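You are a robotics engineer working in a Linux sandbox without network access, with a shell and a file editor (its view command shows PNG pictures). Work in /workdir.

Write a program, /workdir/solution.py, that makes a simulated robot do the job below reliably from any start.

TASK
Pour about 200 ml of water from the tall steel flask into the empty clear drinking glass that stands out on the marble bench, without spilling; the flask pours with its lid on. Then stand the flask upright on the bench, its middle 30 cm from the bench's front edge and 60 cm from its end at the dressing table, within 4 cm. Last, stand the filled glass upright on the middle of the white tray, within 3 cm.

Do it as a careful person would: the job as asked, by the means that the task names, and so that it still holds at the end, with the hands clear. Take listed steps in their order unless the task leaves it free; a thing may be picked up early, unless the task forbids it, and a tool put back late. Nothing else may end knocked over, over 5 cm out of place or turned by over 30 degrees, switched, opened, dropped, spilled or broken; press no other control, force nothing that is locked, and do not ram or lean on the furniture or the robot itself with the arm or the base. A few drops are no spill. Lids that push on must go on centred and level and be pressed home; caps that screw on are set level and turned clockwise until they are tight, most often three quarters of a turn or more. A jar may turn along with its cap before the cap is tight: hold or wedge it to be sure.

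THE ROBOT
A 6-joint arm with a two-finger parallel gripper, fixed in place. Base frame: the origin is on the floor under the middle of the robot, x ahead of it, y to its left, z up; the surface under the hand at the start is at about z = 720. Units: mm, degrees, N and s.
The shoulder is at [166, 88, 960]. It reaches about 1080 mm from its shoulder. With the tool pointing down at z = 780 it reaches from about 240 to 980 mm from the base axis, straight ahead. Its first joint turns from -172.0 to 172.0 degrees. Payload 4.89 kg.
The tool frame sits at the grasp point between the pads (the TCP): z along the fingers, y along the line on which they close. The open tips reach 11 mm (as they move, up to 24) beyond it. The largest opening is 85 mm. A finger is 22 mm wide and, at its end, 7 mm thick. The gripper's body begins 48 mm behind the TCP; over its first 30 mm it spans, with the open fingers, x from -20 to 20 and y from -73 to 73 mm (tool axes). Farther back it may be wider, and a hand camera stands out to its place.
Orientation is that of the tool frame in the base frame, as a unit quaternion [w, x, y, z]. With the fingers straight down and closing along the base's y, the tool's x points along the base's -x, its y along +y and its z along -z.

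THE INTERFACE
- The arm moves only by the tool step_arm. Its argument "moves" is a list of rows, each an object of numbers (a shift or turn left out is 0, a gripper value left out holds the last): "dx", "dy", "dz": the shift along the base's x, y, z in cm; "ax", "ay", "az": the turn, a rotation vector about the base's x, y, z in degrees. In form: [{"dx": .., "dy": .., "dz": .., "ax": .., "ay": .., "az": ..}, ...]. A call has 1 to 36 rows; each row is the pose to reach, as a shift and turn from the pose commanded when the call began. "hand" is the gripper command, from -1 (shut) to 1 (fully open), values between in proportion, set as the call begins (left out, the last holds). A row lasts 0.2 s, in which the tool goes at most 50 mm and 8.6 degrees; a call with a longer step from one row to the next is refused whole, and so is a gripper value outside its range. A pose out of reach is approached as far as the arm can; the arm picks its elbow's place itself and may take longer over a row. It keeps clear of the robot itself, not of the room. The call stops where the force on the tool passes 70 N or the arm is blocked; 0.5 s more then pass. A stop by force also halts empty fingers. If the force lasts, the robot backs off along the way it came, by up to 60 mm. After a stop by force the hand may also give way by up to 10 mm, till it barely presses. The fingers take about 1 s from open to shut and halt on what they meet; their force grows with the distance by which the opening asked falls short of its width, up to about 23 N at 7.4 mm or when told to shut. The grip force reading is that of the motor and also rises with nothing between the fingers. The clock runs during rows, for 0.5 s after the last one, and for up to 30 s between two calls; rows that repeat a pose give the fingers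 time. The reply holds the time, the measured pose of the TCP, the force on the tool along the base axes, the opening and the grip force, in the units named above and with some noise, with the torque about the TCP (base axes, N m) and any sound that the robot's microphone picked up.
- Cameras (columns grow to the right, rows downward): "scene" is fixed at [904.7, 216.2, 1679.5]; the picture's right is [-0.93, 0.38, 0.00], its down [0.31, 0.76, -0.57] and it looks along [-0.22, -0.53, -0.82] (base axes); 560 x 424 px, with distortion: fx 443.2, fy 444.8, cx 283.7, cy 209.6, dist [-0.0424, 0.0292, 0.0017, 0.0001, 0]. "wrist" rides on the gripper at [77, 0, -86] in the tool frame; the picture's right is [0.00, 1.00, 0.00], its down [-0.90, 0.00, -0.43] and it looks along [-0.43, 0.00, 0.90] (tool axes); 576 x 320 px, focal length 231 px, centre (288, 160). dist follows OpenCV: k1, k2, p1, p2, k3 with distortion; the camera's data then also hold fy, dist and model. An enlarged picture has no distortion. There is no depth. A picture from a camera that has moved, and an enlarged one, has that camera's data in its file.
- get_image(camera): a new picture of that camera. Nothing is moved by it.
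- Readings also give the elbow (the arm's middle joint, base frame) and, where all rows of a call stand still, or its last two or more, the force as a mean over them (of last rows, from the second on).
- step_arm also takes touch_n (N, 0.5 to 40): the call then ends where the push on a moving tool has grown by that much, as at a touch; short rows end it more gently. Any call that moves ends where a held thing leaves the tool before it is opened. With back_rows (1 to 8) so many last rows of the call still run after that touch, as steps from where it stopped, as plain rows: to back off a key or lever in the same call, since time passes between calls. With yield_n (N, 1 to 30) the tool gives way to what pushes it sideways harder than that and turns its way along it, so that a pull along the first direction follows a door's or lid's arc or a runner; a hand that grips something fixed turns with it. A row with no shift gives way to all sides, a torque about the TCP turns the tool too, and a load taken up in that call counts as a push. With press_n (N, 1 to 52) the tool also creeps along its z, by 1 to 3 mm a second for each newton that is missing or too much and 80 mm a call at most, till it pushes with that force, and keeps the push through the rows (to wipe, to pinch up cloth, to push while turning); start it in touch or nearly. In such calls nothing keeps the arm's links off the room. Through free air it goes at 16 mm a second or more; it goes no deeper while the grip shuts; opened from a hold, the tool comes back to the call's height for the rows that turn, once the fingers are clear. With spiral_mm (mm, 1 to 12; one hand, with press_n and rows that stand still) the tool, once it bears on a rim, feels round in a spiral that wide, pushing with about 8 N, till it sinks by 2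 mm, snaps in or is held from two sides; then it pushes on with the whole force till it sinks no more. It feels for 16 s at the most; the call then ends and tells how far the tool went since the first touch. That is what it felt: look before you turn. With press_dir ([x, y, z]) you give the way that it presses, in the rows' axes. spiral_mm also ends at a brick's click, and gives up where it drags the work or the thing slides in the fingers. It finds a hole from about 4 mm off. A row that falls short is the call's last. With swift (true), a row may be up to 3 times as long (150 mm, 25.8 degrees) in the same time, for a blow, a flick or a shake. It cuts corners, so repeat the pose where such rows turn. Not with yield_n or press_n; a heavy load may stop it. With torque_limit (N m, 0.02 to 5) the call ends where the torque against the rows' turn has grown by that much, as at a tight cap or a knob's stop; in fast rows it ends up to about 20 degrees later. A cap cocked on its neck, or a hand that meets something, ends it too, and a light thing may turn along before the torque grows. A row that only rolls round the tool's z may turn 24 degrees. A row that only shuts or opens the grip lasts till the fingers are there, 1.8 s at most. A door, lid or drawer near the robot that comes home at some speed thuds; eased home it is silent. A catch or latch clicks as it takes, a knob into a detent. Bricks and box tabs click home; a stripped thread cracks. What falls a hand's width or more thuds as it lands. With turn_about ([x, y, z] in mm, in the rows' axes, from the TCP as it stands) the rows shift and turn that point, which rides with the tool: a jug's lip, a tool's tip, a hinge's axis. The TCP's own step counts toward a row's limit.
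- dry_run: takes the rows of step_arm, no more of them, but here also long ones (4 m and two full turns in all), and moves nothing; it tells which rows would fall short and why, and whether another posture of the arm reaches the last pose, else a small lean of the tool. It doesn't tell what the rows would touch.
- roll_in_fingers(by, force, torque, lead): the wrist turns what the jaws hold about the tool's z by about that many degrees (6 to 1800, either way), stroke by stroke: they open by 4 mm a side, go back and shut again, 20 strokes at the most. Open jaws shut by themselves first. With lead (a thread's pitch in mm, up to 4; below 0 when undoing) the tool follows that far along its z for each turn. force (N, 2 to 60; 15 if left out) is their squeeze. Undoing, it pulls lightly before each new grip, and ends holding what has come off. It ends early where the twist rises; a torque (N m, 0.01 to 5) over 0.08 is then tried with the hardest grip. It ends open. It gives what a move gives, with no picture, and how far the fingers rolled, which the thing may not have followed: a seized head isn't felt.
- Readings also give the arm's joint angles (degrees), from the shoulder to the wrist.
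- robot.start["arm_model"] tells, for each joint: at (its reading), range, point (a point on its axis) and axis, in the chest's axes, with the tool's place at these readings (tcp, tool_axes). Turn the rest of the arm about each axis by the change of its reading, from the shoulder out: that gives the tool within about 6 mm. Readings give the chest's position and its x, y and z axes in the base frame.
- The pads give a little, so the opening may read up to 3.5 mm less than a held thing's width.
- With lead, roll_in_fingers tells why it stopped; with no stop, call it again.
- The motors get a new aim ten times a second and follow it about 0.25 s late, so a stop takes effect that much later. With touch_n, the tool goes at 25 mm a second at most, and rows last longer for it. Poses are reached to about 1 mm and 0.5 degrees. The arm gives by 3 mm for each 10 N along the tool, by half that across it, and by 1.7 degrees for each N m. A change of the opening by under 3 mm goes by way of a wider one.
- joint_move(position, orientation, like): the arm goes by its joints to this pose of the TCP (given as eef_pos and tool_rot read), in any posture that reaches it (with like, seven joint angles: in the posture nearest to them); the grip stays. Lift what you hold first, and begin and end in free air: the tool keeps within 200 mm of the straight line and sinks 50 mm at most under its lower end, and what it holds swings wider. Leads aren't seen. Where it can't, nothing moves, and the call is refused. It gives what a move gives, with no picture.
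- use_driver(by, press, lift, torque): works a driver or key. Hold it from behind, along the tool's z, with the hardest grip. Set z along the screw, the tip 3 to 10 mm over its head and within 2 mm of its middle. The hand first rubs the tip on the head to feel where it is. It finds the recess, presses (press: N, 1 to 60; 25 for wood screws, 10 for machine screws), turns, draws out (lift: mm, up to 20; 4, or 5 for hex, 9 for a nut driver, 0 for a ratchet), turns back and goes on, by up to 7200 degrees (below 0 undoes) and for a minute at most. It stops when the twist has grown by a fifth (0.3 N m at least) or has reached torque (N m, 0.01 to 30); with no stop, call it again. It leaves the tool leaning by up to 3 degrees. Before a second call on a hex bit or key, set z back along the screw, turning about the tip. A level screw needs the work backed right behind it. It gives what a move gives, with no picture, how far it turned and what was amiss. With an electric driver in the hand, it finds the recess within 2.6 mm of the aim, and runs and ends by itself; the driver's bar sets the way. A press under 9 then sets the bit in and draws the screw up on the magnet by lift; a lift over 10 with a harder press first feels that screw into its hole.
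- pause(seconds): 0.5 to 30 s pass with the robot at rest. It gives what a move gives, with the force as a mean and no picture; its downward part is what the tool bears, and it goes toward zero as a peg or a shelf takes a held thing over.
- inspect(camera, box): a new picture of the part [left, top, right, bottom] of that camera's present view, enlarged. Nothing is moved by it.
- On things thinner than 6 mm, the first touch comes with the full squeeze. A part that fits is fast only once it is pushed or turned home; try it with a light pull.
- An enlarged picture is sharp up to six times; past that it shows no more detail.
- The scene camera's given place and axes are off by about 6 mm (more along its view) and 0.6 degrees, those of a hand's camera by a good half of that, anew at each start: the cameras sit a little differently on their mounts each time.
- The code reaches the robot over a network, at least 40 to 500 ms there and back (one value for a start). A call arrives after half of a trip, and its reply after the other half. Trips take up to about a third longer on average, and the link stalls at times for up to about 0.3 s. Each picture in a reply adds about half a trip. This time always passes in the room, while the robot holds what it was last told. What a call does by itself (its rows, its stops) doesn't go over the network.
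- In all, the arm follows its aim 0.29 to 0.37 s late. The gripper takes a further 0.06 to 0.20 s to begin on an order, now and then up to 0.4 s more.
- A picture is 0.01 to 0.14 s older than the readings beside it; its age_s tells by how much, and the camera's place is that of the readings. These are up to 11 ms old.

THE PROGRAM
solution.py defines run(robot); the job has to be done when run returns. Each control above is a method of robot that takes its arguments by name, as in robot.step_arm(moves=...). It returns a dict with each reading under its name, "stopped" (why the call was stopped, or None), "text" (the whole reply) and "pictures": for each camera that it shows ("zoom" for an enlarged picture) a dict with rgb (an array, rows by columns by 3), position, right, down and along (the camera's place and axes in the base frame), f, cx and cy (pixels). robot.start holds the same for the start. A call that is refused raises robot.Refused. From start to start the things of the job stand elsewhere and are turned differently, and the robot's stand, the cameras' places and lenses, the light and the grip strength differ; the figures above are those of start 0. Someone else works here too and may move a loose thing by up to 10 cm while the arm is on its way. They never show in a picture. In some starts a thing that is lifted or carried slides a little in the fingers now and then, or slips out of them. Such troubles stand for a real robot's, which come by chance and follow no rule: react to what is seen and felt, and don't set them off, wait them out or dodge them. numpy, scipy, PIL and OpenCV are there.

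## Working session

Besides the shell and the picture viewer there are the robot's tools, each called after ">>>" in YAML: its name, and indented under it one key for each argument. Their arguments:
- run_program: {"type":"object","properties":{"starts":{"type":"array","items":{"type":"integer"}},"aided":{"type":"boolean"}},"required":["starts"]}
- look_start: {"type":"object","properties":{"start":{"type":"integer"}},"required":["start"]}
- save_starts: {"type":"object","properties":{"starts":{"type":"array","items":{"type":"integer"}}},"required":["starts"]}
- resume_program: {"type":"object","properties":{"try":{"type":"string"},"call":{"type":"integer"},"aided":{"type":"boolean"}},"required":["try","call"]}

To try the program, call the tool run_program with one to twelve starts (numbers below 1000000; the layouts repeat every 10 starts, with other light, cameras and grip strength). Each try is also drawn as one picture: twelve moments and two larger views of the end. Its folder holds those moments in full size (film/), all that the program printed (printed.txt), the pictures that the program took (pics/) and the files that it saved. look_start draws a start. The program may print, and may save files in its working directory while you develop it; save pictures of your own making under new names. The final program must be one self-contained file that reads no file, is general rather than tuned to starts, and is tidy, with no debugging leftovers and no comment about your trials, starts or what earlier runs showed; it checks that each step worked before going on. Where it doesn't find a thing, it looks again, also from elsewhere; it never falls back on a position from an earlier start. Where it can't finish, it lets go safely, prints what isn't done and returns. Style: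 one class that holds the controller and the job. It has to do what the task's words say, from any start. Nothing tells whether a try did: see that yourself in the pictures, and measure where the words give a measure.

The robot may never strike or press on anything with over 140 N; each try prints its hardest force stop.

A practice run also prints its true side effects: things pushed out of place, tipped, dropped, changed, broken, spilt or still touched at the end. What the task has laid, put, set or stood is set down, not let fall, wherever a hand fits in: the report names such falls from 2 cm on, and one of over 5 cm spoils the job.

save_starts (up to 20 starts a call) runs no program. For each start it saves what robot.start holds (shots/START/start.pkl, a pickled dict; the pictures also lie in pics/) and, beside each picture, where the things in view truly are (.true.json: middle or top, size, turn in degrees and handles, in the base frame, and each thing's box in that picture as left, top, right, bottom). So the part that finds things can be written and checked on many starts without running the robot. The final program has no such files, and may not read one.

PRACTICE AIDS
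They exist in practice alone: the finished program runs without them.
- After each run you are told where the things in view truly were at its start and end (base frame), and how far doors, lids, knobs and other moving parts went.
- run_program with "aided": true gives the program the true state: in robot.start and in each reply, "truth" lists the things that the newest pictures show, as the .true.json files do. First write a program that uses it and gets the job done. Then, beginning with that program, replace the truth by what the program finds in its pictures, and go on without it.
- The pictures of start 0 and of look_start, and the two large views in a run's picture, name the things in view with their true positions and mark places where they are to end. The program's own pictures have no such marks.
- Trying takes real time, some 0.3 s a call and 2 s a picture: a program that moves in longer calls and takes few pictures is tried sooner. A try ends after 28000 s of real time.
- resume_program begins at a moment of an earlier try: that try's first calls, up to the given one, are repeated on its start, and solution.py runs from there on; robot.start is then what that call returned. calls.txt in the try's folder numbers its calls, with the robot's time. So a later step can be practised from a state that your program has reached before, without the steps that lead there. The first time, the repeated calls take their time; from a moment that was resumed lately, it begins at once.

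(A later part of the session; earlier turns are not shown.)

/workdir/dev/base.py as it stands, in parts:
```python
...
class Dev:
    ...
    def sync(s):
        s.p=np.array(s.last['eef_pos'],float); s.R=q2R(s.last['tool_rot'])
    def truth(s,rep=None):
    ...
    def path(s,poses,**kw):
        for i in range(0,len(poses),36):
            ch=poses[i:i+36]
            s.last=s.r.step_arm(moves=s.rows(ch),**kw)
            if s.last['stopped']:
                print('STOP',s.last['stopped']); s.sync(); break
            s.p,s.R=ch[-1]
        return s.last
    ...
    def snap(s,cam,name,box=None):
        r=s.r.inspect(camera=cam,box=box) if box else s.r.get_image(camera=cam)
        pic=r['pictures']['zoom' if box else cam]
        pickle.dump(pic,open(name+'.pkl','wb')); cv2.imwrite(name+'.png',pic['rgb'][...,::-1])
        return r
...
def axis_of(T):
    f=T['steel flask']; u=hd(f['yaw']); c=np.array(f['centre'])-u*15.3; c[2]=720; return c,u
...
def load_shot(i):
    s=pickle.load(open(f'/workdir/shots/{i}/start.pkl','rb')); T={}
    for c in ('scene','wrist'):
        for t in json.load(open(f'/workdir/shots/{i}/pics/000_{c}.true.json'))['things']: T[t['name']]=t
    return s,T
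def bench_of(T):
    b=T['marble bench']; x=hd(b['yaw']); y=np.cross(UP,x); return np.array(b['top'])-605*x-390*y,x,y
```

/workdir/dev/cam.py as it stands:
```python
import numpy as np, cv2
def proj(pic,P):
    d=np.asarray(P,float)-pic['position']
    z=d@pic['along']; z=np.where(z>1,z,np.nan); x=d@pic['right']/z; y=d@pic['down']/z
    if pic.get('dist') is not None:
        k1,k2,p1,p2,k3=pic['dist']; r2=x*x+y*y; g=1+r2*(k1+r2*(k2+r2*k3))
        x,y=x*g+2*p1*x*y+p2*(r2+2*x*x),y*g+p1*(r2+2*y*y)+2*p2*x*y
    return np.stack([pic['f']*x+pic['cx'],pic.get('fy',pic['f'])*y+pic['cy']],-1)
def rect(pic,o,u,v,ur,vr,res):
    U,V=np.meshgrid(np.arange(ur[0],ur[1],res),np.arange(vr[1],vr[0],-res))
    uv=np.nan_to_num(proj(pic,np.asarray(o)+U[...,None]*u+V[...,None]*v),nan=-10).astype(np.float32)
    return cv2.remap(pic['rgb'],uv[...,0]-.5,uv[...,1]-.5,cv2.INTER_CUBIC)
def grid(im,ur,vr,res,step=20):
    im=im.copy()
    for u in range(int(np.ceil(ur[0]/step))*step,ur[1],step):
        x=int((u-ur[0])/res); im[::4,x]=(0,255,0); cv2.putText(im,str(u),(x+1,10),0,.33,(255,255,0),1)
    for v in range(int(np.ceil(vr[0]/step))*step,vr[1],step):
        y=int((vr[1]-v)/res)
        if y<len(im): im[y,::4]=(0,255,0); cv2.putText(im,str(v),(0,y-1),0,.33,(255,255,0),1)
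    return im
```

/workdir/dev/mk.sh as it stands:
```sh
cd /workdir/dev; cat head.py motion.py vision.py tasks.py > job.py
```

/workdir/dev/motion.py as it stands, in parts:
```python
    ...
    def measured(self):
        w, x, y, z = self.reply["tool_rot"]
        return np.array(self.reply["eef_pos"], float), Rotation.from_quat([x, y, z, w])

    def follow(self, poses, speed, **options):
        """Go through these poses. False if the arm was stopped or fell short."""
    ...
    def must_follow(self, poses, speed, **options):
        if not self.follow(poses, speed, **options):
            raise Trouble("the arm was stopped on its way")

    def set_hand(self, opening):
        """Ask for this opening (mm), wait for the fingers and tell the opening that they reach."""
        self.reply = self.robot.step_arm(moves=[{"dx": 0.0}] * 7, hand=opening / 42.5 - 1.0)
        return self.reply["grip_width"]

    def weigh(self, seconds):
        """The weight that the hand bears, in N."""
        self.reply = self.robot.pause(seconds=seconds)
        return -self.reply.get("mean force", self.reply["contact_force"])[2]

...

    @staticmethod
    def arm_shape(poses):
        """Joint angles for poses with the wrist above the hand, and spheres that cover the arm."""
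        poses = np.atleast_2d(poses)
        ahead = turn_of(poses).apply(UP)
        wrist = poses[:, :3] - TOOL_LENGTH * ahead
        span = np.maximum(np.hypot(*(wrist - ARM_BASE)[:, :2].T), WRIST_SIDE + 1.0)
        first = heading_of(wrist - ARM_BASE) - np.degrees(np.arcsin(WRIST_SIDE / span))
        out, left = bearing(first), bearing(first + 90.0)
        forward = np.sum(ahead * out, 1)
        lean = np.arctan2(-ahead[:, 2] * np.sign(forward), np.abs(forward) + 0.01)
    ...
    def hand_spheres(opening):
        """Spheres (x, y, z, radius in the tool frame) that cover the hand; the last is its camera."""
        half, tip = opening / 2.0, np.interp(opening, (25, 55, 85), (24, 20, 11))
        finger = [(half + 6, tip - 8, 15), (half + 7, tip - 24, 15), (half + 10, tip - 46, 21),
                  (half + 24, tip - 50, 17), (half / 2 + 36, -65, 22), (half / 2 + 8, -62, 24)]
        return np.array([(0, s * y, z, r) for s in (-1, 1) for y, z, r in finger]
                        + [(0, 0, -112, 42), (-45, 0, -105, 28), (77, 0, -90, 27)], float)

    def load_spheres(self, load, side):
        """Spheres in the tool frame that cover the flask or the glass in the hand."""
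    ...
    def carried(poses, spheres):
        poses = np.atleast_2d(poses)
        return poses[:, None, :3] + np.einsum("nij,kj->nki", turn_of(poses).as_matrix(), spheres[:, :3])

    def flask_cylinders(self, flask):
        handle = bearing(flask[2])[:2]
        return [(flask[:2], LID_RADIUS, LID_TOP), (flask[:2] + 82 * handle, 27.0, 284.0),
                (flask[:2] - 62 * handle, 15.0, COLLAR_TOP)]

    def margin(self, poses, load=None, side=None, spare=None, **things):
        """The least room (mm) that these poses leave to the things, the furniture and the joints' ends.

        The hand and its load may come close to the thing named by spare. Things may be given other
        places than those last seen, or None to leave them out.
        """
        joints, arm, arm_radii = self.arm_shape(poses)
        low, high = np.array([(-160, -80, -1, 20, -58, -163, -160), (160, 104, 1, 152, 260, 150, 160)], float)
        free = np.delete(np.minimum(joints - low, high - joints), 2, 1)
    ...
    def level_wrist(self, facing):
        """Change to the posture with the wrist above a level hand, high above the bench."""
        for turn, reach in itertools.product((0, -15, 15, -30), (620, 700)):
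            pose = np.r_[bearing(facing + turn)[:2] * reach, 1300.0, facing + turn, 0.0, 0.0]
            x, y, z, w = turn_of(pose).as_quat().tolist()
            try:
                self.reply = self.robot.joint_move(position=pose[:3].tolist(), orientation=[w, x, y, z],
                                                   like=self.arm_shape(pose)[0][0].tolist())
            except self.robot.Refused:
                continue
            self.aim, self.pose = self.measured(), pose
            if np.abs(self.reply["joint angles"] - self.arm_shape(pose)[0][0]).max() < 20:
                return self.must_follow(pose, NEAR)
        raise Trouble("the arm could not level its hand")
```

```bash
cd /workdir/dev; cat > head.py <<'E'
"""Pour a glass of water from the flask, stand the flask at its place, put the glass on the tray.

The flask is too wide for the jaws and too heavy for a pinch on its handle, so both fingers go
through the handle's loop from the side and spread. It is poured by rolling the wrist, and the
water is measured by the weight that the flask loses.

A hand pose is [x, y, z, heading, pitch, roll] in mm and degrees. At pitch 0 and roll 0 the
fingers lie level along the heading, with the camera on top. A thing's place is [x, y, heading].
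"""
import itertools

import cv2
import numpy as np
from scipy.optimize import least_squares
from scipy.spatial.transform import Rotation, Slerp

UP = np.array([0.0, 0.0, 1.0])
BENCH_Z = 720.0

# The job. The flask's place is given along the bench from its end, and in from its front edge.
POUR_ML = 200.0
FLASK_PLACE = (600.0, 300.0)
ML_PER_NEWTON = 101.9

# The flask: heights above its foot, and distances from its axis towards the handle.
FLASK_RADIUS, LID_RADIUS = 57.0, 58.5
COLLAR_FOOT, COLLAR_TOP, LID_TOP = 238.0, 292.0, 314.0
LOOP_OUT, LOOP_UP, LOOP_DEPTH = 79.0, 212.0, 8.0     # where the TCP sits in the handle's loop
LIP_FROM_TCP = (154.0, 81.0)                         # of the held flask: towards the spout, and up
FLASK_MIDDLE_OUT = 7.0
ML_PER_DEGREE = 90.0                                 # the most that one more degree of tilt pours
DRY_TILT = 60.0                                      # nothing runs out at this tilt
# Parts by which it can be turned: bearing from the handle, distance, height, half width, longest
# stroke, and how far the flask walks outwards and sideways for each radian that it turns.
PUSH_PARTS = ((0.0, 88.0, 270.0, 12.5, 45.0, (35.0, 24.0)),
              (180.0, 66.0, 281.0, 10.0, 25.0, (26.0, 40.0)))

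GLASS_RADIUS, GLASS_HEIGHT = 35.0, 132.0
GLASS_GRIPS = ((0.0, 98.0), (20.0, 108.0), (40.0, 110.0))     # pitch of the hand, height of the grip
TRAY_HALF, TRAY_RIM, TRAY_FLOOR = (148.5, 115.5), 19.0, 7.0
HEIGHTS = {"flask": LID_TOP, "glass": GLASS_HEIGHT, "tray": TRAY_RIM}

# Fixed furniture as boxes in the bench's frame: wall, dressing table, television stand and set.
FURNITURE = np.array([[(-3000, 790, -720), (3000, 3000, 3000)],
                      [(-3000, 230, -720), (-25, 3000, 320)],
                      [(950, 390, -720), (3000, 3000, 220)],
                      [(1150, 200, -720), (3000, 3000, 900)]], float)

# The arm: where its first two axes meet, and its link lengths.
ARM_BASE = np.array([60.0, 0.0, 960.0])
UPPER_ARM, FOREARM, WRIST_SIDE, WRIST_LINK, TOOL_LENGTH = 425.0, 392.0, 134.0, 100.0, 242.0
LEVEL_HAND = Rotation.from_matrix([[0, 0, 1], [0, -1, 0], [1, 0, 0]])
TRAVEL_Z = BENCH_Z + 430.0
FREE, LADEN, NEAR, CREEP = (40.0, 7.0), (20.0, 3.0), (8.0, 2.0), (1.5, 1.0)     # mm, degrees a row
SAFE, AMPLE = 15.0, 45.0                             # least and best margin of a planned move
STAND_OFF = 100.0                                    # how far before a grip the hand comes down
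HEADINGS = np.arange(0.0, 360.0, 10.0)
# Views over the bench: bearing and reach of the hand, its heading from that bearing, pitch, roll.
SURVEY = ((-22, 560, -12, 45, 0), (-20, 640, 25, 35, -35), (0, 480, -5, 52, 0),
          (18, 700, -55, 40, 35), (24, 560, 14, 45, 0))


def unit(v):
    return v / np.maximum(np.linalg.norm(v, axis=-1, keepdims=True), 1e-9)


def bearing(degrees):
    """Level unit vectors for these headings."""
    a = np.radians(degrees)
    return np.stack([np.cos(a), np.sin(a), np.zeros_like(a)], -1)


def heading_of(v):
    return np.degrees(np.arctan2(v[..., 1], v[..., 0]))


def wrap(degrees, middle=0.0):
    return (degrees - middle + 180.0) % 360.0 - 180.0 + middle


def apart(a, b):
    return np.linalg.norm(a[:2] - b[:2])


def on_bench(xy, height=0.0):
    xy = np.asarray(xy, float)[..., :2]
    return np.concatenate([xy, np.full(xy.shape[:-1] + (1,), BENCH_Z + height)], -1)


def turn_of(poses):
    return Rotation.from_euler("ZYX", np.asarray(poses)[..., 3:], degrees=True) * LEVEL_HAND


def shifted(pose, ahead=0.0, up=0.0):
    """The pose moved along its fingers and upwards."""
    return np.r_[pose[:3] + ahead * turn_of(pose).apply(UP) + up * UP, pose[3:]]


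class Job:
    """The controller and the job. A step that cannot be done raises RuntimeError."""

    def __init__(self, robot):
        self.robot = robot
        self.reply = robot.start
        self.aim = self.measured()                   # the pose last commanded: place and turn
        self.pose = None                             # the same as a hand pose, once the wrist is level
        self.mounts = {"wrist": np.zeros(6), "scene": np.zeros(6)}      # camera corrections
        self.scene = robot.start["pictures"]["scene"]
        self.bench = None                            # its front corner and the heading of its front edge
        self.places = dict.fromkeys(HEIGHTS)
        self.load = None                             # "flask", "glass" or None
        self.taken_at = None                         # the pose in which the load was gripped
        self.side = 1                                # 1: the handle is to the hand's right, -1: left
        self.full_weight = None                      # of the flask before the pour
        self.poured = 0.0

E
python - <<'E'
s=open('motion.py').read()
s=s.replace('raise Trouble','raise RuntimeError')
a=s.index('    def margin(self'); 
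s=s[:a]+'''    def margin(self, poses, load=None, side=None, spare=None, **places):
        """The least room (mm) that these poses leave to the things, the furniture and the joints' ends.

        The hand and its load may come close to the thing named by spare. Things may be given other
        places than those last seen.
        """
        joints, arm, arm_radii = self.arm_shape(poses)
        low, high = np.array([(-160, -80, -1, 20, -58, -163, -160), (160, 104, 1, 152, 260, 150, 160)], float)
        free = np.delete(np.minimum(joints - low, high - joints), 2, 1)
        gaps = [SAFE + 3.0 * free.min()]
        if np.abs(joints[:, 1] + joints[:, 3] - joints[:, 4] - 90).max() > 62:
            gaps.append(0.0)
        hand = self.hand_spheres(55.0 if spare == "flask" else 85.0)
        held = np.vstack([hand, self.load_spheres(load, side or self.side)])
        centres = np.concatenate([arm, self.carried(poses, held)], 1)
        radii, first = np.r_[arm_radii, held[:, 3]], len(arm_radii)

        local = (centres - on_bench(self.bench)) @ np.stack([*bearing(self.bench[2] + np.array([0, 90])), UP], 1)
        for box_low, box_high in FURNITURE:
            outside = np.maximum(np.maximum(box_low - local, local - box_high), 0.0)
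            gaps.append((np.linalg.norm(outside, axis=-1) - radii).min())
        gaps.append((local[..., 2] - radii)[:, :first + len(hand)].min() + SAFE)

        def gap(middle, radius, height, among):
            beside = np.linalg.norm(centres[:, among, :2] - middle, axis=-1) - radius
            above = local[:, among, 2] - height
            outside = np.hypot(np.maximum(beside, 0), np.maximum(above, 0))
            return (outside + np.minimum(np.maximum(beside, above), 0) - radii[among]).min()

        for name, place in {**self.places, **places}.items():
            if place is not None and name != load:
                gaps += [gap(*part, slice(first if name == spare else None)) for part in self.cylinders(name, place)]
        gaps += [gap(*part, slice(first - 7, None)) for part in (((0, 0), 215.0, 90.0), (ARM_BASE[:2], 85.0, 310.0))]
        own = np.linalg.norm(centres[:, first:, None] - arm[:, None, :19], axis=-1)
        return min(*gaps, (own - radii[first:, None] - arm_radii[:19]).min(), AMPLE)

    @staticmethod
    def between(start, end, about_wrist=False, draw_in=0.0):
        """Poses from start to end: straight, or with the wrist on an arc round the robot."""
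        ends = np.array([start, end], float)
        ends[:, 3] = wrap(ends[:, 3], heading_of(ends[0, :2] + ends[1, :2] - 2 * ARM_BASE[:2]) + 60.0)
        poses = np.linspace(*ends, 25)
        if about_wrist:
            wrist = ends[:, :3] - TOOL_LENGTH * turn_of(ends).apply(UP) - ARM_BASE
            radius = np.linspace(*np.hypot(*wrist[:, :2].T), 25)
            radius += draw_in * (450.0 - radius) * np.sin(np.linspace(0, np.pi, 25))
            poses[:, :2] = (ARM_BASE + radius[:, None] * bearing(np.linspace(*heading_of(wrist), 25))
                            + TOOL_LENGTH * turn_of(poses).apply(UP))[:, :2]
        return poses

    def route(self, start, end, load=None, side=None, **places):
        """The margin and the legs of the best way up, across, and down to the end pose."""
        best = None
        for height in (BENCH_Z, TRAVEL_Z) if load == "glass" else (TRAVEL_Z,):
            pitch = start[4] if load else 0.0
            top = [np.r_[pose[:2], max(pose[2], height), pose[3], pitch, pose[5]] for pose in (start, end)]
            rise, descent = self.between(start, top[0]), self.between(top[1], end)
            most = self.margin(descent, load, side, **places)
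            for shape in ((False, 0.0), (True, 0.0), (True, 0.5), (True, 1.0)):
                across = self.between(*top, *shape)
                room = min(most, self.margin(across, load, side, **places))
                if best is None or room > best[0] + 2.0:
                    best = room, (rise, across, descent)
                if room >= most or most < 0:
                    break
            if best[0] >= SAFE:
                break
        return best

    def travel(self, end, watch=None):
        """Go to the pose. False, and not there, if the watched thing is no longer where it was."""
        room, (rise, across, descent) = self.route(self.pose, end, self.load)
        if room < SAFE / 3:
            raise RuntimeError("there is no free way")
        for leg in (rise, across):
            if np.abs(leg[-1] - leg[0]).max() > 0.5:
                self.must_follow(leg, LADEN if self.load else FREE)
        if np.abs(descent[-1] - descent[0]).max() > 0.5:
            if watch and not self.still_there(watch):
                return False
            if not self.follow(descent, LADEN, **({"touch_n": 4.0} if watch else {})):
                self.must_follow(descent[0], LADEN)
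                if not watch:
                    raise RuntimeError("the arm met something on its way down")
                self.search(watch)
                return False
        return not watch or self.still_there(watch)

    def level_wrist(self, facing):
        """Change to the posture with the wrist above a level hand, high above the bench."""
        rise = np.linspace(0.0, 1300.0 - self.aim[0][2], 9)[1:]
        self.reply = self.robot.step_arm(moves=[{"dz": z / 10.0} for z in rise.tolist()], hand=1.0)
        for turn, reach in itertools.product((0, -15, 15, -30), (620, 700)):
            pose = np.r_[bearing(facing + turn)[:2] * reach, 1300.0, facing + turn, 0.0, 0.0]
            x, y, z, w = turn_of(pose).as_quat().tolist()
            joints = self.arm_shape(pose)[0][0]
            try:
                self.reply = self.robot.joint_move(position=pose[:3].tolist(), orientation=[w, x, y, z],
                                                   like=joints.tolist())
            except self.robot.Refused:
                continue
            if np.abs(self.reply["joint angles"] - joints).max() < 20:
                self.aim = self.measured()
                return self.must_follow(pose, NEAR)
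        raise RuntimeError("the arm could not level its hand")

'''
a=s.index('    def flask_cylinders'); b=s.index('    def margin(self')
s=s[:a]+'''    @staticmethod
    def cylinders(name, place):
        """Upright cylinders (middle, radius, height) that cover a thing which the arm could knock over."""
        if name != "flask":
            return [(place[:2], GLASS_RADIUS + 1.0, GLASS_HEIGHT)] if name == "glass" else []
        handle = bearing(place[2])[:2]
        return [(place[:2], LID_RADIUS, LID_TOP), (place[:2] + 82 * handle, 27.0, 284.0),
                (place[:2] - 62 * handle, 15.0, COLLAR_TOP)]

'''+s[b:]
open('motion.py','w').write(s)
E
cat > look.py <<'E'
    # ------------------------------------------------------------------ looking

    def robot_spheres(self, pose, load, side):
        """Centres and radii of the spheres that cover the arm, the hand and the load; the last is the camera."""
        _, arm, radii = self.arm_shape(pose)
        held = np.vstack([self.load_spheres(load, side), self.hand_spheres(self.reply["grip_width"])])
        return np.vstack([arm[0], self.carried(pose, held)[0]]), np.r_[radii, held[:, 3]]

    @staticmethod
    def hidden(eye, points, centres, radii):
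        """Which of the points lie behind one of the spheres."""
        rays, offsets = points - eye, centres - eye
        along = np.clip(unit(rays) @ offsets.T, 0.0, np.linalg.norm(rays, axis=-1, keepdims=True))
        return (np.sum(offsets ** 2, 1) - along ** 2 < radii ** 2).any(-1)

    def look(self, name=None):
        """New views from both cameras; with a name, enlarged round where that thing was last seen."""
        views = []
        for camera in ("wrist", "scene"):
            box = None
            if name and camera == "scene":
                reach = 250.0 if name == "tray" else 175.0
                middle = on_bench(self.places[name], max(HEIGHTS[name] - 60.0, 0.0))
                u, v = self.pixels(self.scene, middle)
                half = reach * self.scene["f"] / np.linalg.norm(middle - self.scene["position"])
                height, width = self.scene["rgb"].shape[:2]
                box = np.clip([u - half, v - half, u + half, v + half], 0, [width, height] * 2)
                box = box.astype(int).tolist() if min(box[2:] - box[:2]) > 20 else None
            reply = self.robot.inspect(camera=camera, box=box) if box else self.robot.get_image(camera=camera)
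            views.append(self.view_of(camera, reply["pictures"]["zoom" if box else camera]))
        return views

    def survey(self):
        """Look over the bench from several sides, correct the cameras, find the bench and the things."""
        eye, along = np.array(self.scene["position"]), np.array(self.scene["along"])
        facing = heading_of(eye + along * (BENCH_Z - eye[2]) / along[2] + self.aim[0]) - 5.0
        self.level_wrist(facing)
        views = []
        for aside in (0.0, 20.0, -20.0):
            for turn, reach, heading, pitch, roll in SURVEY:
                turn += facing + aside
                pose = np.r_[bearing(turn)[:2] * reach, BENCH_Z + 510.0, turn + heading, pitch, roll]
                self.must_follow(self.between(self.pose, pose), FREE)
                views += self.look()
            self.calibrate(views)
            self.bench = self.find_bench(views)
            if self.bench is not None:
                for name in self.places:
                    self.places[name] = self.find(name, views[-2 * len(SURVEY):])
                if all(place is not None for place in self.places.values()):
                    return
        missing = [name for name, place in self.places.items() if place is None]
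        raise RuntimeError(f"the {'bench' if self.bench is None else missing[0]} was not found")

    def still_there(self, name):
        """Look at a thing and correct its place. If it has been moved, find it anew and tell so."""
        old = self.places[name]
        new = self.find(name, self.look(name), old)
        if new is not None:
            self.places[name] = new
            if apart(new, old) < 20.0 and (name != "flask" or abs(wrap(new[2] - old[2])) < 12.0):
                return True
        self.search(name)
        return False

    def search(self, name):
        """Find a thing by looking at it from two sides or more."""
        old = self.places[name]
        pitch, roll = self.pose[4:] if self.load else (25.0, 0.0)
        back = 340.0 if self.load else 180.0
        poses = [np.r_[on_bench(old, 470.0) - back * bearing(h), h, pitch, roll] for h in HEADINGS[::2]]
        poses = [pose for pose in poses if self.margin(pose, self.load) >= SAFE]
        views = []
        for count in range(5):
            poses.sort(key=lambda pose: abs(wrap(pose[3] - self.pose[3])))
            pose = next((pose for pose in poses if self.route(self.pose, pose, self.load)[0] >= SAFE), None)
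            if pose is not None:
                poses = [other for other in poses if abs(wrap(other[3] - pose[3])) > 25.0]
                self.travel(pose)
            views = views[-4:] + self.look(name if count < 2 else None)
            new = self.find(name, views, old if count < 2 else None) if count else None
            if new is not None:
                self.places[name] = new
                return
        raise RuntimeError(f"the {name} was not found")

E
cat > tasks.py <<'E'
    # ------------------------------------------------------------------ taking up and setting down

    def grip_margin(self, pose, name, place, side=None):
        """The room for reaching in to a thing at that place and lifting it, or for the reverse."""
        room = self.margin(self.between(shifted(pose, -STAND_OFF), pose), spare=name, **{name: place})
        return room if room < 0 else min(room, self.margin(self.between(pose, shifted(pose, up=40.0)), name, side))

    def take_margin(self, pose, name, place, side=None):
        room = self.grip_margin(pose, name, place, side)
        return room if room < 0 else min(room, self.route(self.pose, shifted(pose, -STAND_OFF), **{name: place})[0])

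    def put_margin(self, start, pose, name, place, side=None):
        room = self.grip_margin(pose, name, place, side)
        if room < 0:
            return room
        back = shifted(pose, -STAND_OFF)
        return min(room, self.route(shifted(start, up=40.0), shifted(pose, up=40.0), name, side)[0],
                   self.route(back, back, **{name: place})[0])

    def take(self, name, grip_pose, openings, widths, least_weight):
        """Reach in, grip and lift a thing. False, with the hand clear again, if that did not work."""
        self.set_hand(openings[0])
        if not self.travel(shifted(grip_pose(), -STAND_OFF), watch=name):
            return False
        self.must_follow(shifted(grip_pose(), -0.65 * STAND_OFF), NEAR)
        if not self.still_there(name):
            return False
        pose = grip_pose()
        self.must_follow(shifted(pose, -0.65 * STAND_OFF), NEAR)
        if self.follow(pose, (3.0, 1.0), touch_n=2.0) and widths[0] < self.set_hand(openings[1]) < widths[1]:
            self.load, self.taken_at = name, pose
            if self.follow(shifted(pose, up=15.0), (3.0, 1.0)) and self.follow(shifted(pose, up=40.0), NEAR):
                if self.weigh(2.0) > least_weight and widths[0] < self.reply["grip_width"] < widths[1]:
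                    return True
            self.set_down()
        else:
            self.let_go(openings[0])
        self.search(name)
        return False

    def set_down(self):
        """Lower the load until it stands, and let go of it."""
        lowest = np.r_[self.pose[:2], self.taken_at[2] - 6.0, self.pose[3:]]
        weight = self.weigh(1.0)
        while weight > 0.8 and self.pose[2] > lowest[2] + 1.0:
            self.follow(lowest, CREEP, touch_n=max(0.6 * weight, 1.2))
            weight = self.weigh(1.0)
        self.let_go(55.0 if self.load == "flask" else 85.0)

    def let_go(self, opening):
        self.set_hand(opening)
        self.load = None
        self.must_follow(shifted(self.pose, -STAND_OFF), (5.0, 1.0))

    # ------------------------------------------------------------------ the flask

    @staticmethod
    def loop_pose(flask, side):
        """The pose with both fingers through the handle's loop."""
        heading = flask[2] + 90.0 * side
        place = on_bench(flask, LOOP_UP) + LOOP_OUT * bearing(flask[2]) + LOOP_DEPTH * bearing(heading)
        return np.r_[place, heading, 0.0, 90.0 * side]

    @staticmethod
    def push_poses(flask, turn, part, skew):
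        """Poses in which the shut fingertips come up to the handle or the spout and push it round."""
        offset, out, up, half_width, stroke, walk = part
        way = np.sign(turn)
        angles = np.linspace(0.0, min(abs(turn), stroke), 12)
        radial, forward = (bearing(flask[2] + offset + way * (angles + a)) for a in (0.0, 90.0))
        walked = np.cumsum(walk[0] * radial + walk[1] * forward, 0) * np.radians(angles[1])
        tips = on_bench(flask, up) + walked - walked[0] + out * radial - half_width * forward
        headings = heading_of(forward) + way * skew
        return np.c_[tips - 24.0 * bearing(headings), headings, 0 * angles, 0 * angles + 90.0 * way]

    def plan_push(self, turn):
        """The margin, the part and the skew of the best stroke that turns the flask that way."""
        plans = []
        for part, skew in itertools.product(PUSH_PARTS, (20.0, 10.0, 30.0, 40.0)):
            poses = self.push_poses(self.places["flask"], turn, part, skew)
            plans.append((min(self.margin(poses, spare="flask"),
                              self.route(self.pose, shifted(poses[0], -STAND_OFF))[0]), part, skew))
        return max(plans, key=lambda plan: min(plan[0], 2 * SAFE))

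    def turn_flask(self, turn):
        _, part, skew = self.plan_push(turn)
        self.set_hand(0.0)
        if self.travel(shifted(self.push_poses(self.places["flask"], turn, part, skew)[0], -STAND_OFF), "flask"):
            poses = self.push_poses(self.places["flask"], turn, part, skew)
            self.must_follow(shifted(poses[0], -0.6 * STAND_OFF), NEAR)
            self.follow(poses, (3.0, 1.0), touch_n=12.0)
            self.must_follow(shifted(self.pose, -0.8 * STAND_OFF), NEAR)
            self.places["flask"] = self.places["flask"] + (0.0, 0.0, wrap(self.pose[3] - poses[0, 3]))
            self.set_hand(85.0)
            self.search("flask")

    def plan_hook(self, to_pour):
        """The side from which to take the flask, and by how much it has to be turned first."""
        flask, plans = self.places["flask"], []
        for turn in sorted(range(-150, 151, 10), key=abs):
            if plans and max(plans)[0] > 2 * SAFE - 0.5 * abs(turn):
                break
            for side in (1, -1):
                place = flask + (0.0, 0.0, turn)
                pose = self.loop_pose(place, side)
                room = self.take_margin(pose, "flask", place, side)
                if turn and room >= SAFE:
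                    room = min(room - SAFE / 2, self.plan_push(turn)[0])
                if room >= SAFE:
                    worth = min(room, self.plan_stand(pose, side)[0], self.plan_pour(pose, side)[0] if to_pour else room)
                    plans += [(worth - 0.5 * abs(turn), side, turn)] if worth >= SAFE / 3 else []
        if not plans:
            raise RuntimeError("the flask's handle cannot be reached")
        return max(plans)[1:]

    def take_flask(self, to_pour):
        for _ in range(10):
            self.side, turn = self.plan_hook(to_pour)
            if turn:
                self.turn_flask(turn + np.sign(turn) * 5.0)
            elif self.take("flask", lambda: self.loop_pose(self.places["flask"], self.side),
                           (55.0, 85.0), (68.0, 82.0), 6.0):
                return
        raise RuntimeError("the flask could not be taken")

    def flask_goal(self):
        along, inward = bearing(self.bench[2] + np.array([0, 90]))[:, :2]
        return self.bench[:2] + FLASK_PLACE[0] * along + FLASK_PLACE[1] * inward

    def plan_stand(self, start, side):
        """The margin and the place for the flask at its goal, best with the handle away from the glass."""
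        goal, plans = self.flask_goal(), []
        away = unit(goal - self.places["glass"][:2])
        for give in (0.0, 22.0):
            for heading in HEADINGS[::2]:
                handle = bearing(heading)[:2]
                place = np.r_[goal + give * away - FLASK_MIDDLE_OUT * handle, heading]
                room = self.put_margin(start, self.loop_pose(place, side), "flask", place, side)
                plans.append((room + 4.0 * handle @ away, room, place))
            best = max(plans, key=lambda plan: plan[0])
            if best[1] >= SAFE:
                break
        return best[1:]

    def stand_flask(self):
        """Stand the flask at its goal, and see that it is there."""
        for _ in range(4):
            if self.load == "flask":
                place = self.plan_stand(self.pose, self.side)[1]
                self.travel(shifted(self.loop_pose(place, self.side), up=30.0))
                self.places["flask"] = place
                self.set_down()
            self.still_there("flask")
            place = self.places["flask"]
            if apart(place[:2] + FLASK_MIDDLE_OUT * bearing(place[2])[:2], self.flask_goal()) < 28.0:
                return
            self.take_flask(to_pour=False)
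        raise RuntimeError("the flask does not stay at its place")

    # ------------------------------------------------------------------ pouring

    def pour_poses(self, heading, side, tilts, lip=None):
        """Poses that keep the lip (tool frame) over the glass, and bring it down as the flask tilts."""
        lip = (-LIP_FROM_TCP[0], -side * LIP_FROM_TCP[1], -14.0) if lip is None else lip
        tilts = np.atleast_1d(tilts)
        poses = np.zeros((len(tilts), 6)) + (0.0, 0.0, 0.0, heading, 0.0, 0.0)
        poses[:, 5] = side * (90.0 - tilts)
        heights = GLASS_HEIGHT + np.interp(tilts, (0, 66, 70), (315, 40, 22))
        poses[:, :3] = (on_bench(self.places["glass"]) - 12.0 * bearing(heading + 90.0 * side)
                        + heights[:, None] * UP - turn_of(poses).apply(lip))
        return poses

    def plan_pour(self, start, side):
        """The worth and the heading of the best pour: with room, and the glass in the scene camera's sight."""
        rim = on_bench(self.places["glass"], GLASS_HEIGHT) + GLASS_RADIUS * bearing(HEADINGS)
        plans = [(-np.inf, 0.0)]
        for heading in HEADINGS:
            poses = self.pour_poses(heading, side, np.linspace(0.0, 88.0, 12))
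            room = self.margin(poses, "flask", side, spare="glass")
            if room >= SAFE / 3:
                room = min(room, self.route(start, poses[0], "flask", side)[0])
                hidden = self.hidden(np.array(self.scene["position"]), rim, *self.robot_spheres(poses[9], "flask", side))
                plans.append((min(room, SAFE + (room - SAFE) * (1.0 - 0.9 * hidden.mean())), heading))
        return max(plans)

    def felt_lip(self):
        """The lip in the commanded tool frame, from how the hand sags and where the load's weight acts."""
        place, turn = self.measured()
        force, moment = (np.array(self.reply[key]) for key in ("contact_force", "moment"))
        lever = 1000.0 * np.cross(force, moment) / (force @ force)
        depth = np.clip(lever @ turn.apply(UP) - 7.0, -32.0, 2.0)
        lip = place + turn.apply((-LIP_FROM_TCP[0], -self.side * LIP_FROM_TCP[1], depth))
        return self.aim[1].inv().apply(lip - self.aim[0])

    def pour(self):
        for _ in range(6):
            if self.load != "flask":
                self.take_flask(to_pour=True)
            worth, heading = self.plan_pour(self.pose, self.side)
            if worth < SAFE / 3:
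                raise RuntimeError("there is no room to pour")
            self.travel(self.pour_poses(heading, self.side, 0.0)[0])
            if not self.glass_stays():
                self.search("glass")
                continue
            try:
                self.must_follow(self.pour_poses(heading, self.side, np.linspace(0.0, DRY_TILT, 13)), (12.0, 2.0))
                done = self.run_water(heading)
            finally:
                tilts = np.linspace(90.0 - abs(self.pose[5]), 0.0, 13)
                self.must_follow(self.pose + self.pour_poses(heading, self.side, tilts)
                                 - self.pour_poses(heading, self.side, tilts[0]), (12.0, 2.0))
            if done:
                return
            self.search("glass")
        raise RuntimeError("the glass does not stay under the spout")

    def glass_stays(self):
        """Whether the glass is still under the spout, as far as the scene camera can see it."""
        old = self.places["glass"]
        new = self.find("glass", self.look("glass"), old)
        if new is None:
            rim = on_bench(old, GLASS_HEIGHT) + GLASS_RADIUS * bearing(HEADINGS)
            spheres = self.robot_spheres(self.pose, self.load, self.side)
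            return self.hidden(np.array(self.scene["position"]), rim, *spheres).mean() > 0.5
        self.places["glass"] = new if apart(new, old) > 6.0 else old
        return apart(new, old) < 10.0

    def run_water(self, heading):
        """Tilt on by small steps until the flask has lost the water's weight. False if the glass moves."""
        def tilt_to(tilt, speed):
            tilts = np.linspace(90.0 - abs(self.pose[5]), tilt, 5)[1:]
            self.must_follow(self.pour_poses(heading, self.side, tilts, lip), speed)

        def weigh_poured(seconds):
            self.weigh(3.0)
            self.poured = (self.full_weight - self.weigh(seconds)) * ML_PER_NEWTON

        self.weigh(3.0)
        weight, lip = self.weigh(20.0), self.felt_lip()
        self.full_weight = self.full_weight or weight
        tilt = max(np.degrees(np.arctan(3.13 + 0.26 * (17.7 - weight))) - 2.0, DRY_TILT)
        for _ in range(4):
            while self.poured < POUR_ML - 10.0:
                if tilt > 92.0:
                    raise RuntimeError(f"the flask gave only {self.poured:.0f} ml")
                lip = 0.6 * lip + 0.4 * self.felt_lip()
                if not self.glass_stays():
                    return False
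                tilt_to(tilt, (3.0, 0.5))
                weigh_poured(5.0)
                tilt += np.clip((POUR_ML - self.poured) / ML_PER_DEGREE, 0.15, 1.0)
            tilt_to(DRY_TILT, (5.0, 1.0))
            weigh_poured(20.0)
            if self.poured > POUR_ML - 15.0:
                break
        return True

    # ------------------------------------------------------------------ the glass

    @staticmethod
    def glass_pose(place, heading, pitch, height):
        return np.r_[on_bench(place, height), heading, pitch, 0.0]

    def plan_serve(self, start):
        """The margin and the pose for setting the glass, gripped as in start, on the tray's middle."""
        tray, plans = self.places["tray"], []
        for heading in HEADINGS:
            pose = self.glass_pose(tray, heading, start[4], start[2] - BENCH_Z + TRAY_FLOOR)
            room = self.put_margin(start, pose, "glass", tray)
            plans.append((room - 0.03 * abs(wrap(heading - start[3])), room, pose))
        return max(plans, key=lambda plan: plan[0])[1:]

    def take_glass(self):
        for _ in range(6):
            self.still_there("tray")
            plans = []
            for grip in GLASS_GRIPS:
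                poses = [self.glass_pose(self.places["glass"], heading, *grip) for heading in HEADINGS]
                takes = [(self.take_margin(pose, "glass", self.places["glass"]), pose) for pose in poses]
                outward = heading_of(self.places["tray"])
                takes.sort(key=lambda take: 0.03 * abs(wrap(take[1][3] - outward)) - take[0])
                plans += [(min(room, self.plan_serve(pose)[0]), pose[3], *grip) for room, pose in takes[:6:2]]
                room, *grip = max(plans, key=lambda plan: plan[0])
                if room >= SAFE:
                    break
            if room < SAFE / 3:
                raise RuntimeError("there is no room to carry the glass to the tray")
            if self.take("glass", lambda: self.glass_pose(self.places["glass"], *grip), (85.0, 0.0), (58.0, 76.0), 1.2):
                return
        raise RuntimeError("the glass could not be taken")

    def serve_glass(self):
        """Stand the glass on the middle of the tray, and see that it is there."""
        for _ in range(4):
            self.take_glass()
            for _ in range(4):
                pose = self.plan_serve(self.taken_at)[1]
                if self.travel(shifted(pose, up=40.0), watch="tray"):
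                    self.must_follow(np.r_[self.places["tray"][:2], self.pose[2:]], NEAR)
                    break
            else:
                raise RuntimeError("the tray does not stay in its place")
            self.places["glass"] = self.places["tray"]
            self.set_down()
            self.search("glass")
            self.still_there("tray")
            if apart(self.places["glass"], self.places["tray"]) < 18.0:
                return
        raise RuntimeError("the glass does not stay on the middle of the tray")

    # ------------------------------------------------------------------ the job

    def clear_away(self):
        """Put back what the hand still holds, and lift the hand clear."""
        if self.load:
            self.travel(shifted(self.taken_at, up=30.0))
            self.set_down()
        if self.pose is not None and self.pose[2] < TRAVEL_Z:
            self.must_follow(np.r_[self.pose[:2], TRAVEL_Z, self.pose[3:]], FREE)

    def run(self):
        steps = [("finding the things", self.survey), ("pouring the water", self.pour),
                 ("standing the flask at its place", self.stand_flask),
                 ("standing the glass on the tray", self.serve_glass),
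                 ("checking the flask's place", self.stand_flask)]
        try:
            while steps:
                steps[0][1]()
                steps.pop(0)
            print(f"Done: {self.poured:.0f} ml poured, the flask at its place, the glass on the tray.")
        except (RuntimeError, self.robot.Refused) as trouble:
            print(f"Stopped, because {trouble}. Not done: {', '.join(text for text, _ in steps)}.")
        try:
            self.clear_away()
        except (RuntimeError, self.robot.Refused) as trouble:
            print(f"The hand is not clear, because {trouble}.")


def run(robot):
    Job(robot).run()
E
cat > vision.py <<'E'
    @staticmethod
    def pixels(picture, points):
        """Where points of the base frame lie in a picture."""
        rays = points - np.asarray(picture["position"])
        depth = np.maximum(rays @ picture["along"], 1.0)
        x, y = rays @ picture["right"] / depth, rays @ picture["down"] / depth
        if picture.get("dist") is not None:
            k1, k2, p1, p2, k3 = picture["dist"]
            r2 = np.minimum(x * x + y * y, 1.5)
            grow = 1 + r2 * (k1 + r2 * (k2 + r2 * k3))
            x, y = x * grow + 2 * p1 * x * y + p2 * (r2 + 2 * x * x), y * grow + p1 * (r2 + 2 * y * y) + 2 * p2 * x * y
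        return np.stack([picture["f"] * x + picture["cx"], picture.get("fy", picture["f"]) * y + picture["cy"]], -1)

E
echo 'cd /workdir/dev; cat head.py motion.py look.py vision.py tasks.py > job.py' > mk.sh; sh mk.sh; python -c "import job"; wc -l job.py; awk 'length>120' job.py
```

```text
772 job.py
                    worth = min(room, self.plan_stand(pose, side)[0], self.plan_pour(pose, side)[0] if to_pour else room)
                hidden = self.hidden(np.array(self.scene["position"]), rim, *self.robot_spheres(poses[9], "flask", side))
```

```bash
cd /workdir/dev; cat > truth.py <<'E'
import numpy as np
from base import hd, axis_of, bench_of
def places_of(T):
    out={}
    if 'steel flask' in T:
        c,u=axis_of(T); out['flask']=np.r_[c[:2],T['steel flask']['yaw']]
    if 'drinking glass' in T: out['glass']=np.r_[T['drinking glass']['centre'][:2],0.]
    if 'white tray' in T:
        t=T['white tray']; out['tray']=np.r_[t['centre'][:2],t['yaw']+(90 if t['size'][0]<t['size'][1] else 0)]
    if 'marble bench' in T:
        o,x,y=bench_of(T); out['bench']=np.r_[o[:2],T['marble bench']['yaw']]
    return out
E
cat > fake.py <<'E'
import sys,time; sys.path.insert(0,'/workdir/dev')
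import numpy as np, job
from job import *
from base import load_shot
from truth import places_of
np.set_printoptions(precision=0,suppress=True,linewidth=200)
class Fake:
    class Refused(Exception): pass
    def __init__(s,i):
        s.start,T=load_shot(i); s.P=places_of(T); s.p=np.array(s.start['eef_pos']); w,x,y,z=s.start['tool_rot']; s.R=Rotation.from_quat([x,y,z,w]); s.w=85; s.t=0; s.lost=0; s.calls=0
    def rep(s,**k):
        x,y,z,w=s.R.as_quat(); j=s.job; W=0; s.calls+=1
        if j.load and s.p[2]>j.taken_at[2]+8: W=17.7-s.lost if j.load=='flask' else 3.5
        if j.load=='flask':
            tilt=90-abs(j.pose[5]); s.lost=max(s.lost,(tilt-75)*.7)
        return dict(eef_pos=s.p,tool_rot=[w,x,y,z],contact_force=[0,0,-W],moment=[0,0,0],grip_width=s.w,stopped=None,**k)
    def step_arm(s,moves,hand=None,**k):
        A=np.array([[m.get(k,0) for k in ('dx','dy','dz','ax','ay','az')] for m in moves]); assert 1<=len(A)<=36
        P=np.vstack([[0,0,0],A[:,:3]*10]); R=Rotation.from_rotvec(np.vstack([[0,0,0],A[:,3:]]),degrees=True)
        assert np.linalg.norm(np.diff(P,axis=0),axis=1).max()<=50 and np.degrees((R[1:]*R[:-1].inv()).magnitude()).max()<=8.6
        s.p=s.p+P[-1]; s.R=R[-1]*s.R; s.t+=.2*len(A)+.5
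        if hand is not None:
            s.w=(hand+1)*42.5
            if s.w>80 and abs(s.p[2]-932)<1: s.w=75
            if s.w<5 and s.p[2]<850: s.w=68
        return s.rep()
    def joint_move(s,position,orientation,like):
        s.p=np.array(position); w,x,y,z=orientation; s.R=Rotation.from_quat([x,y,z,w]); return s.rep(**{'joint angles':like})
    def pause(s,seconds): s.t+=seconds; return s.rep()
class J(Job):
    def look(s,name=None): return []
    def calibrate(s,v): pass
    def find_bench(s,v): return s.robot.P['bench']
    def find(s,name,v,near=None): return s.robot.P[name].copy() if s.places[name] is None else s.places[name]
    def felt_lip(s): return np.array([-154,-s.side*81,-14.])
for n in 'plan_hook plan_pour plan_stand plan_serve plan_push'.split():
    def mk(n,f):
        def g(s,*a,**k):
            s.depth=getattr(s,'depth',0)+1; t=time.time(); r=f(s,*a,**k); s.depth-=1
            if s.depth==0 and V and (n!='plan_serve' or s.load): print('   ',n,'%.1fs'%(time.time()-t),[np.round(x) for x in r])
            return r
        return g
    setattr(J,n,mk(n,getattr(Job,n)))
V=True
if __name__=='__main__':
    a=sys.argv[1:]
    if a[0]=='rand':
        V=False; rg=np.random.default_rng(int(a[1]))
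        for k in range(int(a[2])):
            i=k%20; r=Fake(i); n=rg.choice(['flask','glass','tray']); d=bearing(rg.uniform(0,360))[:2]*rg.uniform(40,100); r.P[n][:2]+=d; r.P[n][2]+=rg.uniform(-20,20)
            print(i,n,d,end=' '); j=J(r); r.job=j; j.run()
    else:
      for i in map(int,a):
        r=Fake(i); j=J(r); r.job=j; t=time.time(); print(i); j.run(); print('    sim %.0f s, %d calls, cpu %.1f'%(r.t,r.calls,time.time()-t))
E
python fake.py 0 1 2 3 4 5 6 7 8 9
```

```text
0
    plan_hook 0.9s [np.int64(1), np.int64(10)]Traceback (most recent call last):
  File "/workdir/dev/fake.py", line 54, in <module>
    r=Fake(i); j=J(r); r.job=j; t=time.time(); print(i); j.run(); print('    sim %.0f s, %d calls, cpu %.1f'%(r.t,r.calls,time.time()-t))
                                                         ~~~~~^^
  File "/workdir/dev/job.py", line 760, in run
    steps[0][1]()
    ~~~~~~~~~~~^^
  File "/workdir/dev/job.py", line 629, in pour
    self.take_flask(to_pour=True)
    ~~~~~~~~~~~~~~~^^^^^^^^^^^^^^
  File "/workdir/dev/job.py", line 551, in take_flask
    self.turn_flask(turn + np.sign(turn) * 5.0)
    ~~~~~~~~~~~~~~~^^^^^^^^^^^^^^^^^^^^^^^^^^^^
  File "/workdir/dev/job.py", line 517, in turn_flask
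    _, part, skew = self.plan_push(turn)
                    ~~~~~~~~~~~~~~^^^^^^
  File "/workdir/dev/fake.py", line 40, in g
    if s.depth==0 and V and (n!='plan_serve' or s.load): print('   ',n,'%.1fs'%(time.time()-t),[np.round(x) for x in r])
                                                                                                ~~~~~~~~^^^
    return _wrapfunc(a, 'round', decimals=decimals, out=out)
    return _wrapit(obj, method, *args, **kwds)
    conv = _array_converter(obj)
ValueError: setting an array element with a sequence. The requested array has an inhomogeneous shape after 1 dimensions. The detected shape was (6,) + inhomogeneous part.
```

```bash
cd /workdir/dev; sed -i 's/\[np.round(x) for x in r\]/[x if isinstance(x,tuple) else np.round(x).tolist() for x in r]/' fake.py; cat > /tmp/b.py <<'E'
import sys; sys.path.insert(0,'/workdir/dev')
import fake; from fake import *
fake.V=False
for i in range(10):
    r=Fake(i); j=J(r); r.job=j; j.survey(); f=j.places['flask']
    print(i,'flask',f,'rel',round(wrap(f[2]-heading_of(-f[:2]))))
    for side in (1,-1):
        out=[]
        for turn in range(-40,41,10):
            pl=f+(0,0,turn); pose=j.loop_pose(pl,side); out.append(j.take_margin(pose,'flask',pl,side))
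        pose=j.loop_pose(f,side); q=j.arm_shape(pose)[0][0]
        print('   ',side,np.array(out),'grip',round(j.grip_margin(pose,'flask',f,side)),'q',q,'stand',round(j.plan_stand(pose,side)[0]),'pour',np.array(j.plan_pour(pose,side)))
E
python /tmp/b.py
```

```text
0 flask [ 646. -518.  167.] rel 26
    1 [-45. -46. -75. -23.  11.  34.  45.  45.  45.] grip 13 q [ -38.   44.   -0.   83.   37. -155.   90.] stand 27 pour [ 20. 350.]
    -1 [ 10. -43. -45. -45. -45. -45. -45. -45. -45.] grip -45 q [-67.  85.  -0.   0.  -5.  54. -90.] stand -2 pour [-45. 350.]
1 flask [ 620. -438.  165.] rel 20
    1 [ -5. -27. -58. -74. -12.  18.  37.  45.  45.] grip -12 q [ -33.   39.   -0.   92.   41. -162.   90.] stand 13 pour [ 13. 320.]
    -1 [ 45.  45.  45. -45. -45. -45. -45. -45. -45.] grip -45 q [-67.  64.  -0.  42.  17.  52. -90.] stand -6 pour [ -6. 350.]
2 flask [ 544. -578.  136.] rel 3
    1 [-45. -45. -45. -38. -70. -34.   2.  28.  43.] grip -70 q [-42.  52.  -0.  68.  29. 178.  90.] stand -4 pour [-70. 340.]
    -1 [ 45.  45.  22. -14. -43. -45. -45. -45. -45.] grip -43 q [-79.  59.  -0.  53.  22.  35. -90.] stand 45 pour [ 20. 120.]
3 flask [ 651. -679. -170.] rel 56
    1 [-15.  15.  34.  45.  45.  45.  45.  45.  45.] grip 45 q [ -56.   48.   -0.   74.   33. -114.   90.] stand 45 pour [ 20. 310.]
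    -1 [-45. -45. -45. -45. -45. -45. -45. -45. -45.] grip -45 q [-66.  86.  -0.   0.  -4.  76. -90.] stand -14 pour [-45. 350.]
4 flask [ 837. -375. -124.] rel 80
    1 [38. 45. 37. 37. 45. 45. 45. 45. 45.] grip 45 q [-42.  44.  -0.  83.  37. -82.  90.] stand 45 pour [19. 80.]
    -1 [-45. -45. -45. -45. -45. -45. -45. -45. -65.] grip -45 q [-39.  86.  -0.   0.  -4.  95. -90.] stand -4 pour [-45. 350.]
5 flask [ 885. -257.  156.] rel -8
    1 [-45. -45. -45. -45. -45. -64. -75.  -2.  24.] grip -45 q [-10.  85.  -0.   0.  -5. 166.  90.] stand -2 pour [-54.   0.]
    -1 [ 45.  45.  45.  33. -45. -45. -45. -45. -45.] grip 13 q [-43.  69.  -0.  33.  12.  19. -90.] stand -1 pour [-45. 350.]
6 flask [ 820. -554.  -75.] rel 139
    1 [ 45.  45.  25. -45. -45. -45. -45. -45. -45.] grip -45 q [-60.  85.  -0.   0.  -5. -15.  90.] stand -2 pour [-45. 350.]
    -1 [-45. -45. -58. -60. -59. -54. -46. -45. -61.] grip -59 q [-36.  86.  -0.   0.  -4. 141. -90.] stand -2 pour [-63. 340.]
7 flask [ 820. -367.  138.] rel -18
    1 [-45. -45. -45. -45. -45. -45. -65. -36.  -1.] grip -45 q [-18.  85.  -0.   0.  -5. 156.  90.] stand -6 pour [-45. 240.]
    -1 [ 45.  45.  45.  45.  45. -45. -45. -45. -45.] grip 45 q [-52.  58.  -0.  56.  23.  10. -90.] stand 45 pour [ 20. 350.]
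8 flask [ 480. -618. -119.] rel 113
    1 [ 45.  45.  45.  45.  45.  45.  27.   3. -22.] grip 45 q [-86.  41.  -0.  88.  39. -33.  90.] stand 45 pour [19. 40.]
    -1 [-45. -45. -45. -45. -51. -63. -63. -62. -57.] grip -51 q [-62.  86.  -0.   0.  -4. 123. -90.] stand -8 pour [-55. 330.]
9 flask [888. 198. 124.] rel -69
    1 [-45. -45. -63. -64. -59. -48. -45. -45. -45.] grip -59 q [ 15.  86.   0.   0.  -4. 109.  90.] stand -28 pour [-76. 340.]
    -1 [45. 45. 37. 37. 43. 45. 45. 45. 45.] grip 43 q [ -0.  42.  -0.  87.  39. -56. -90.] stand 45 pour [20. 80.]
```

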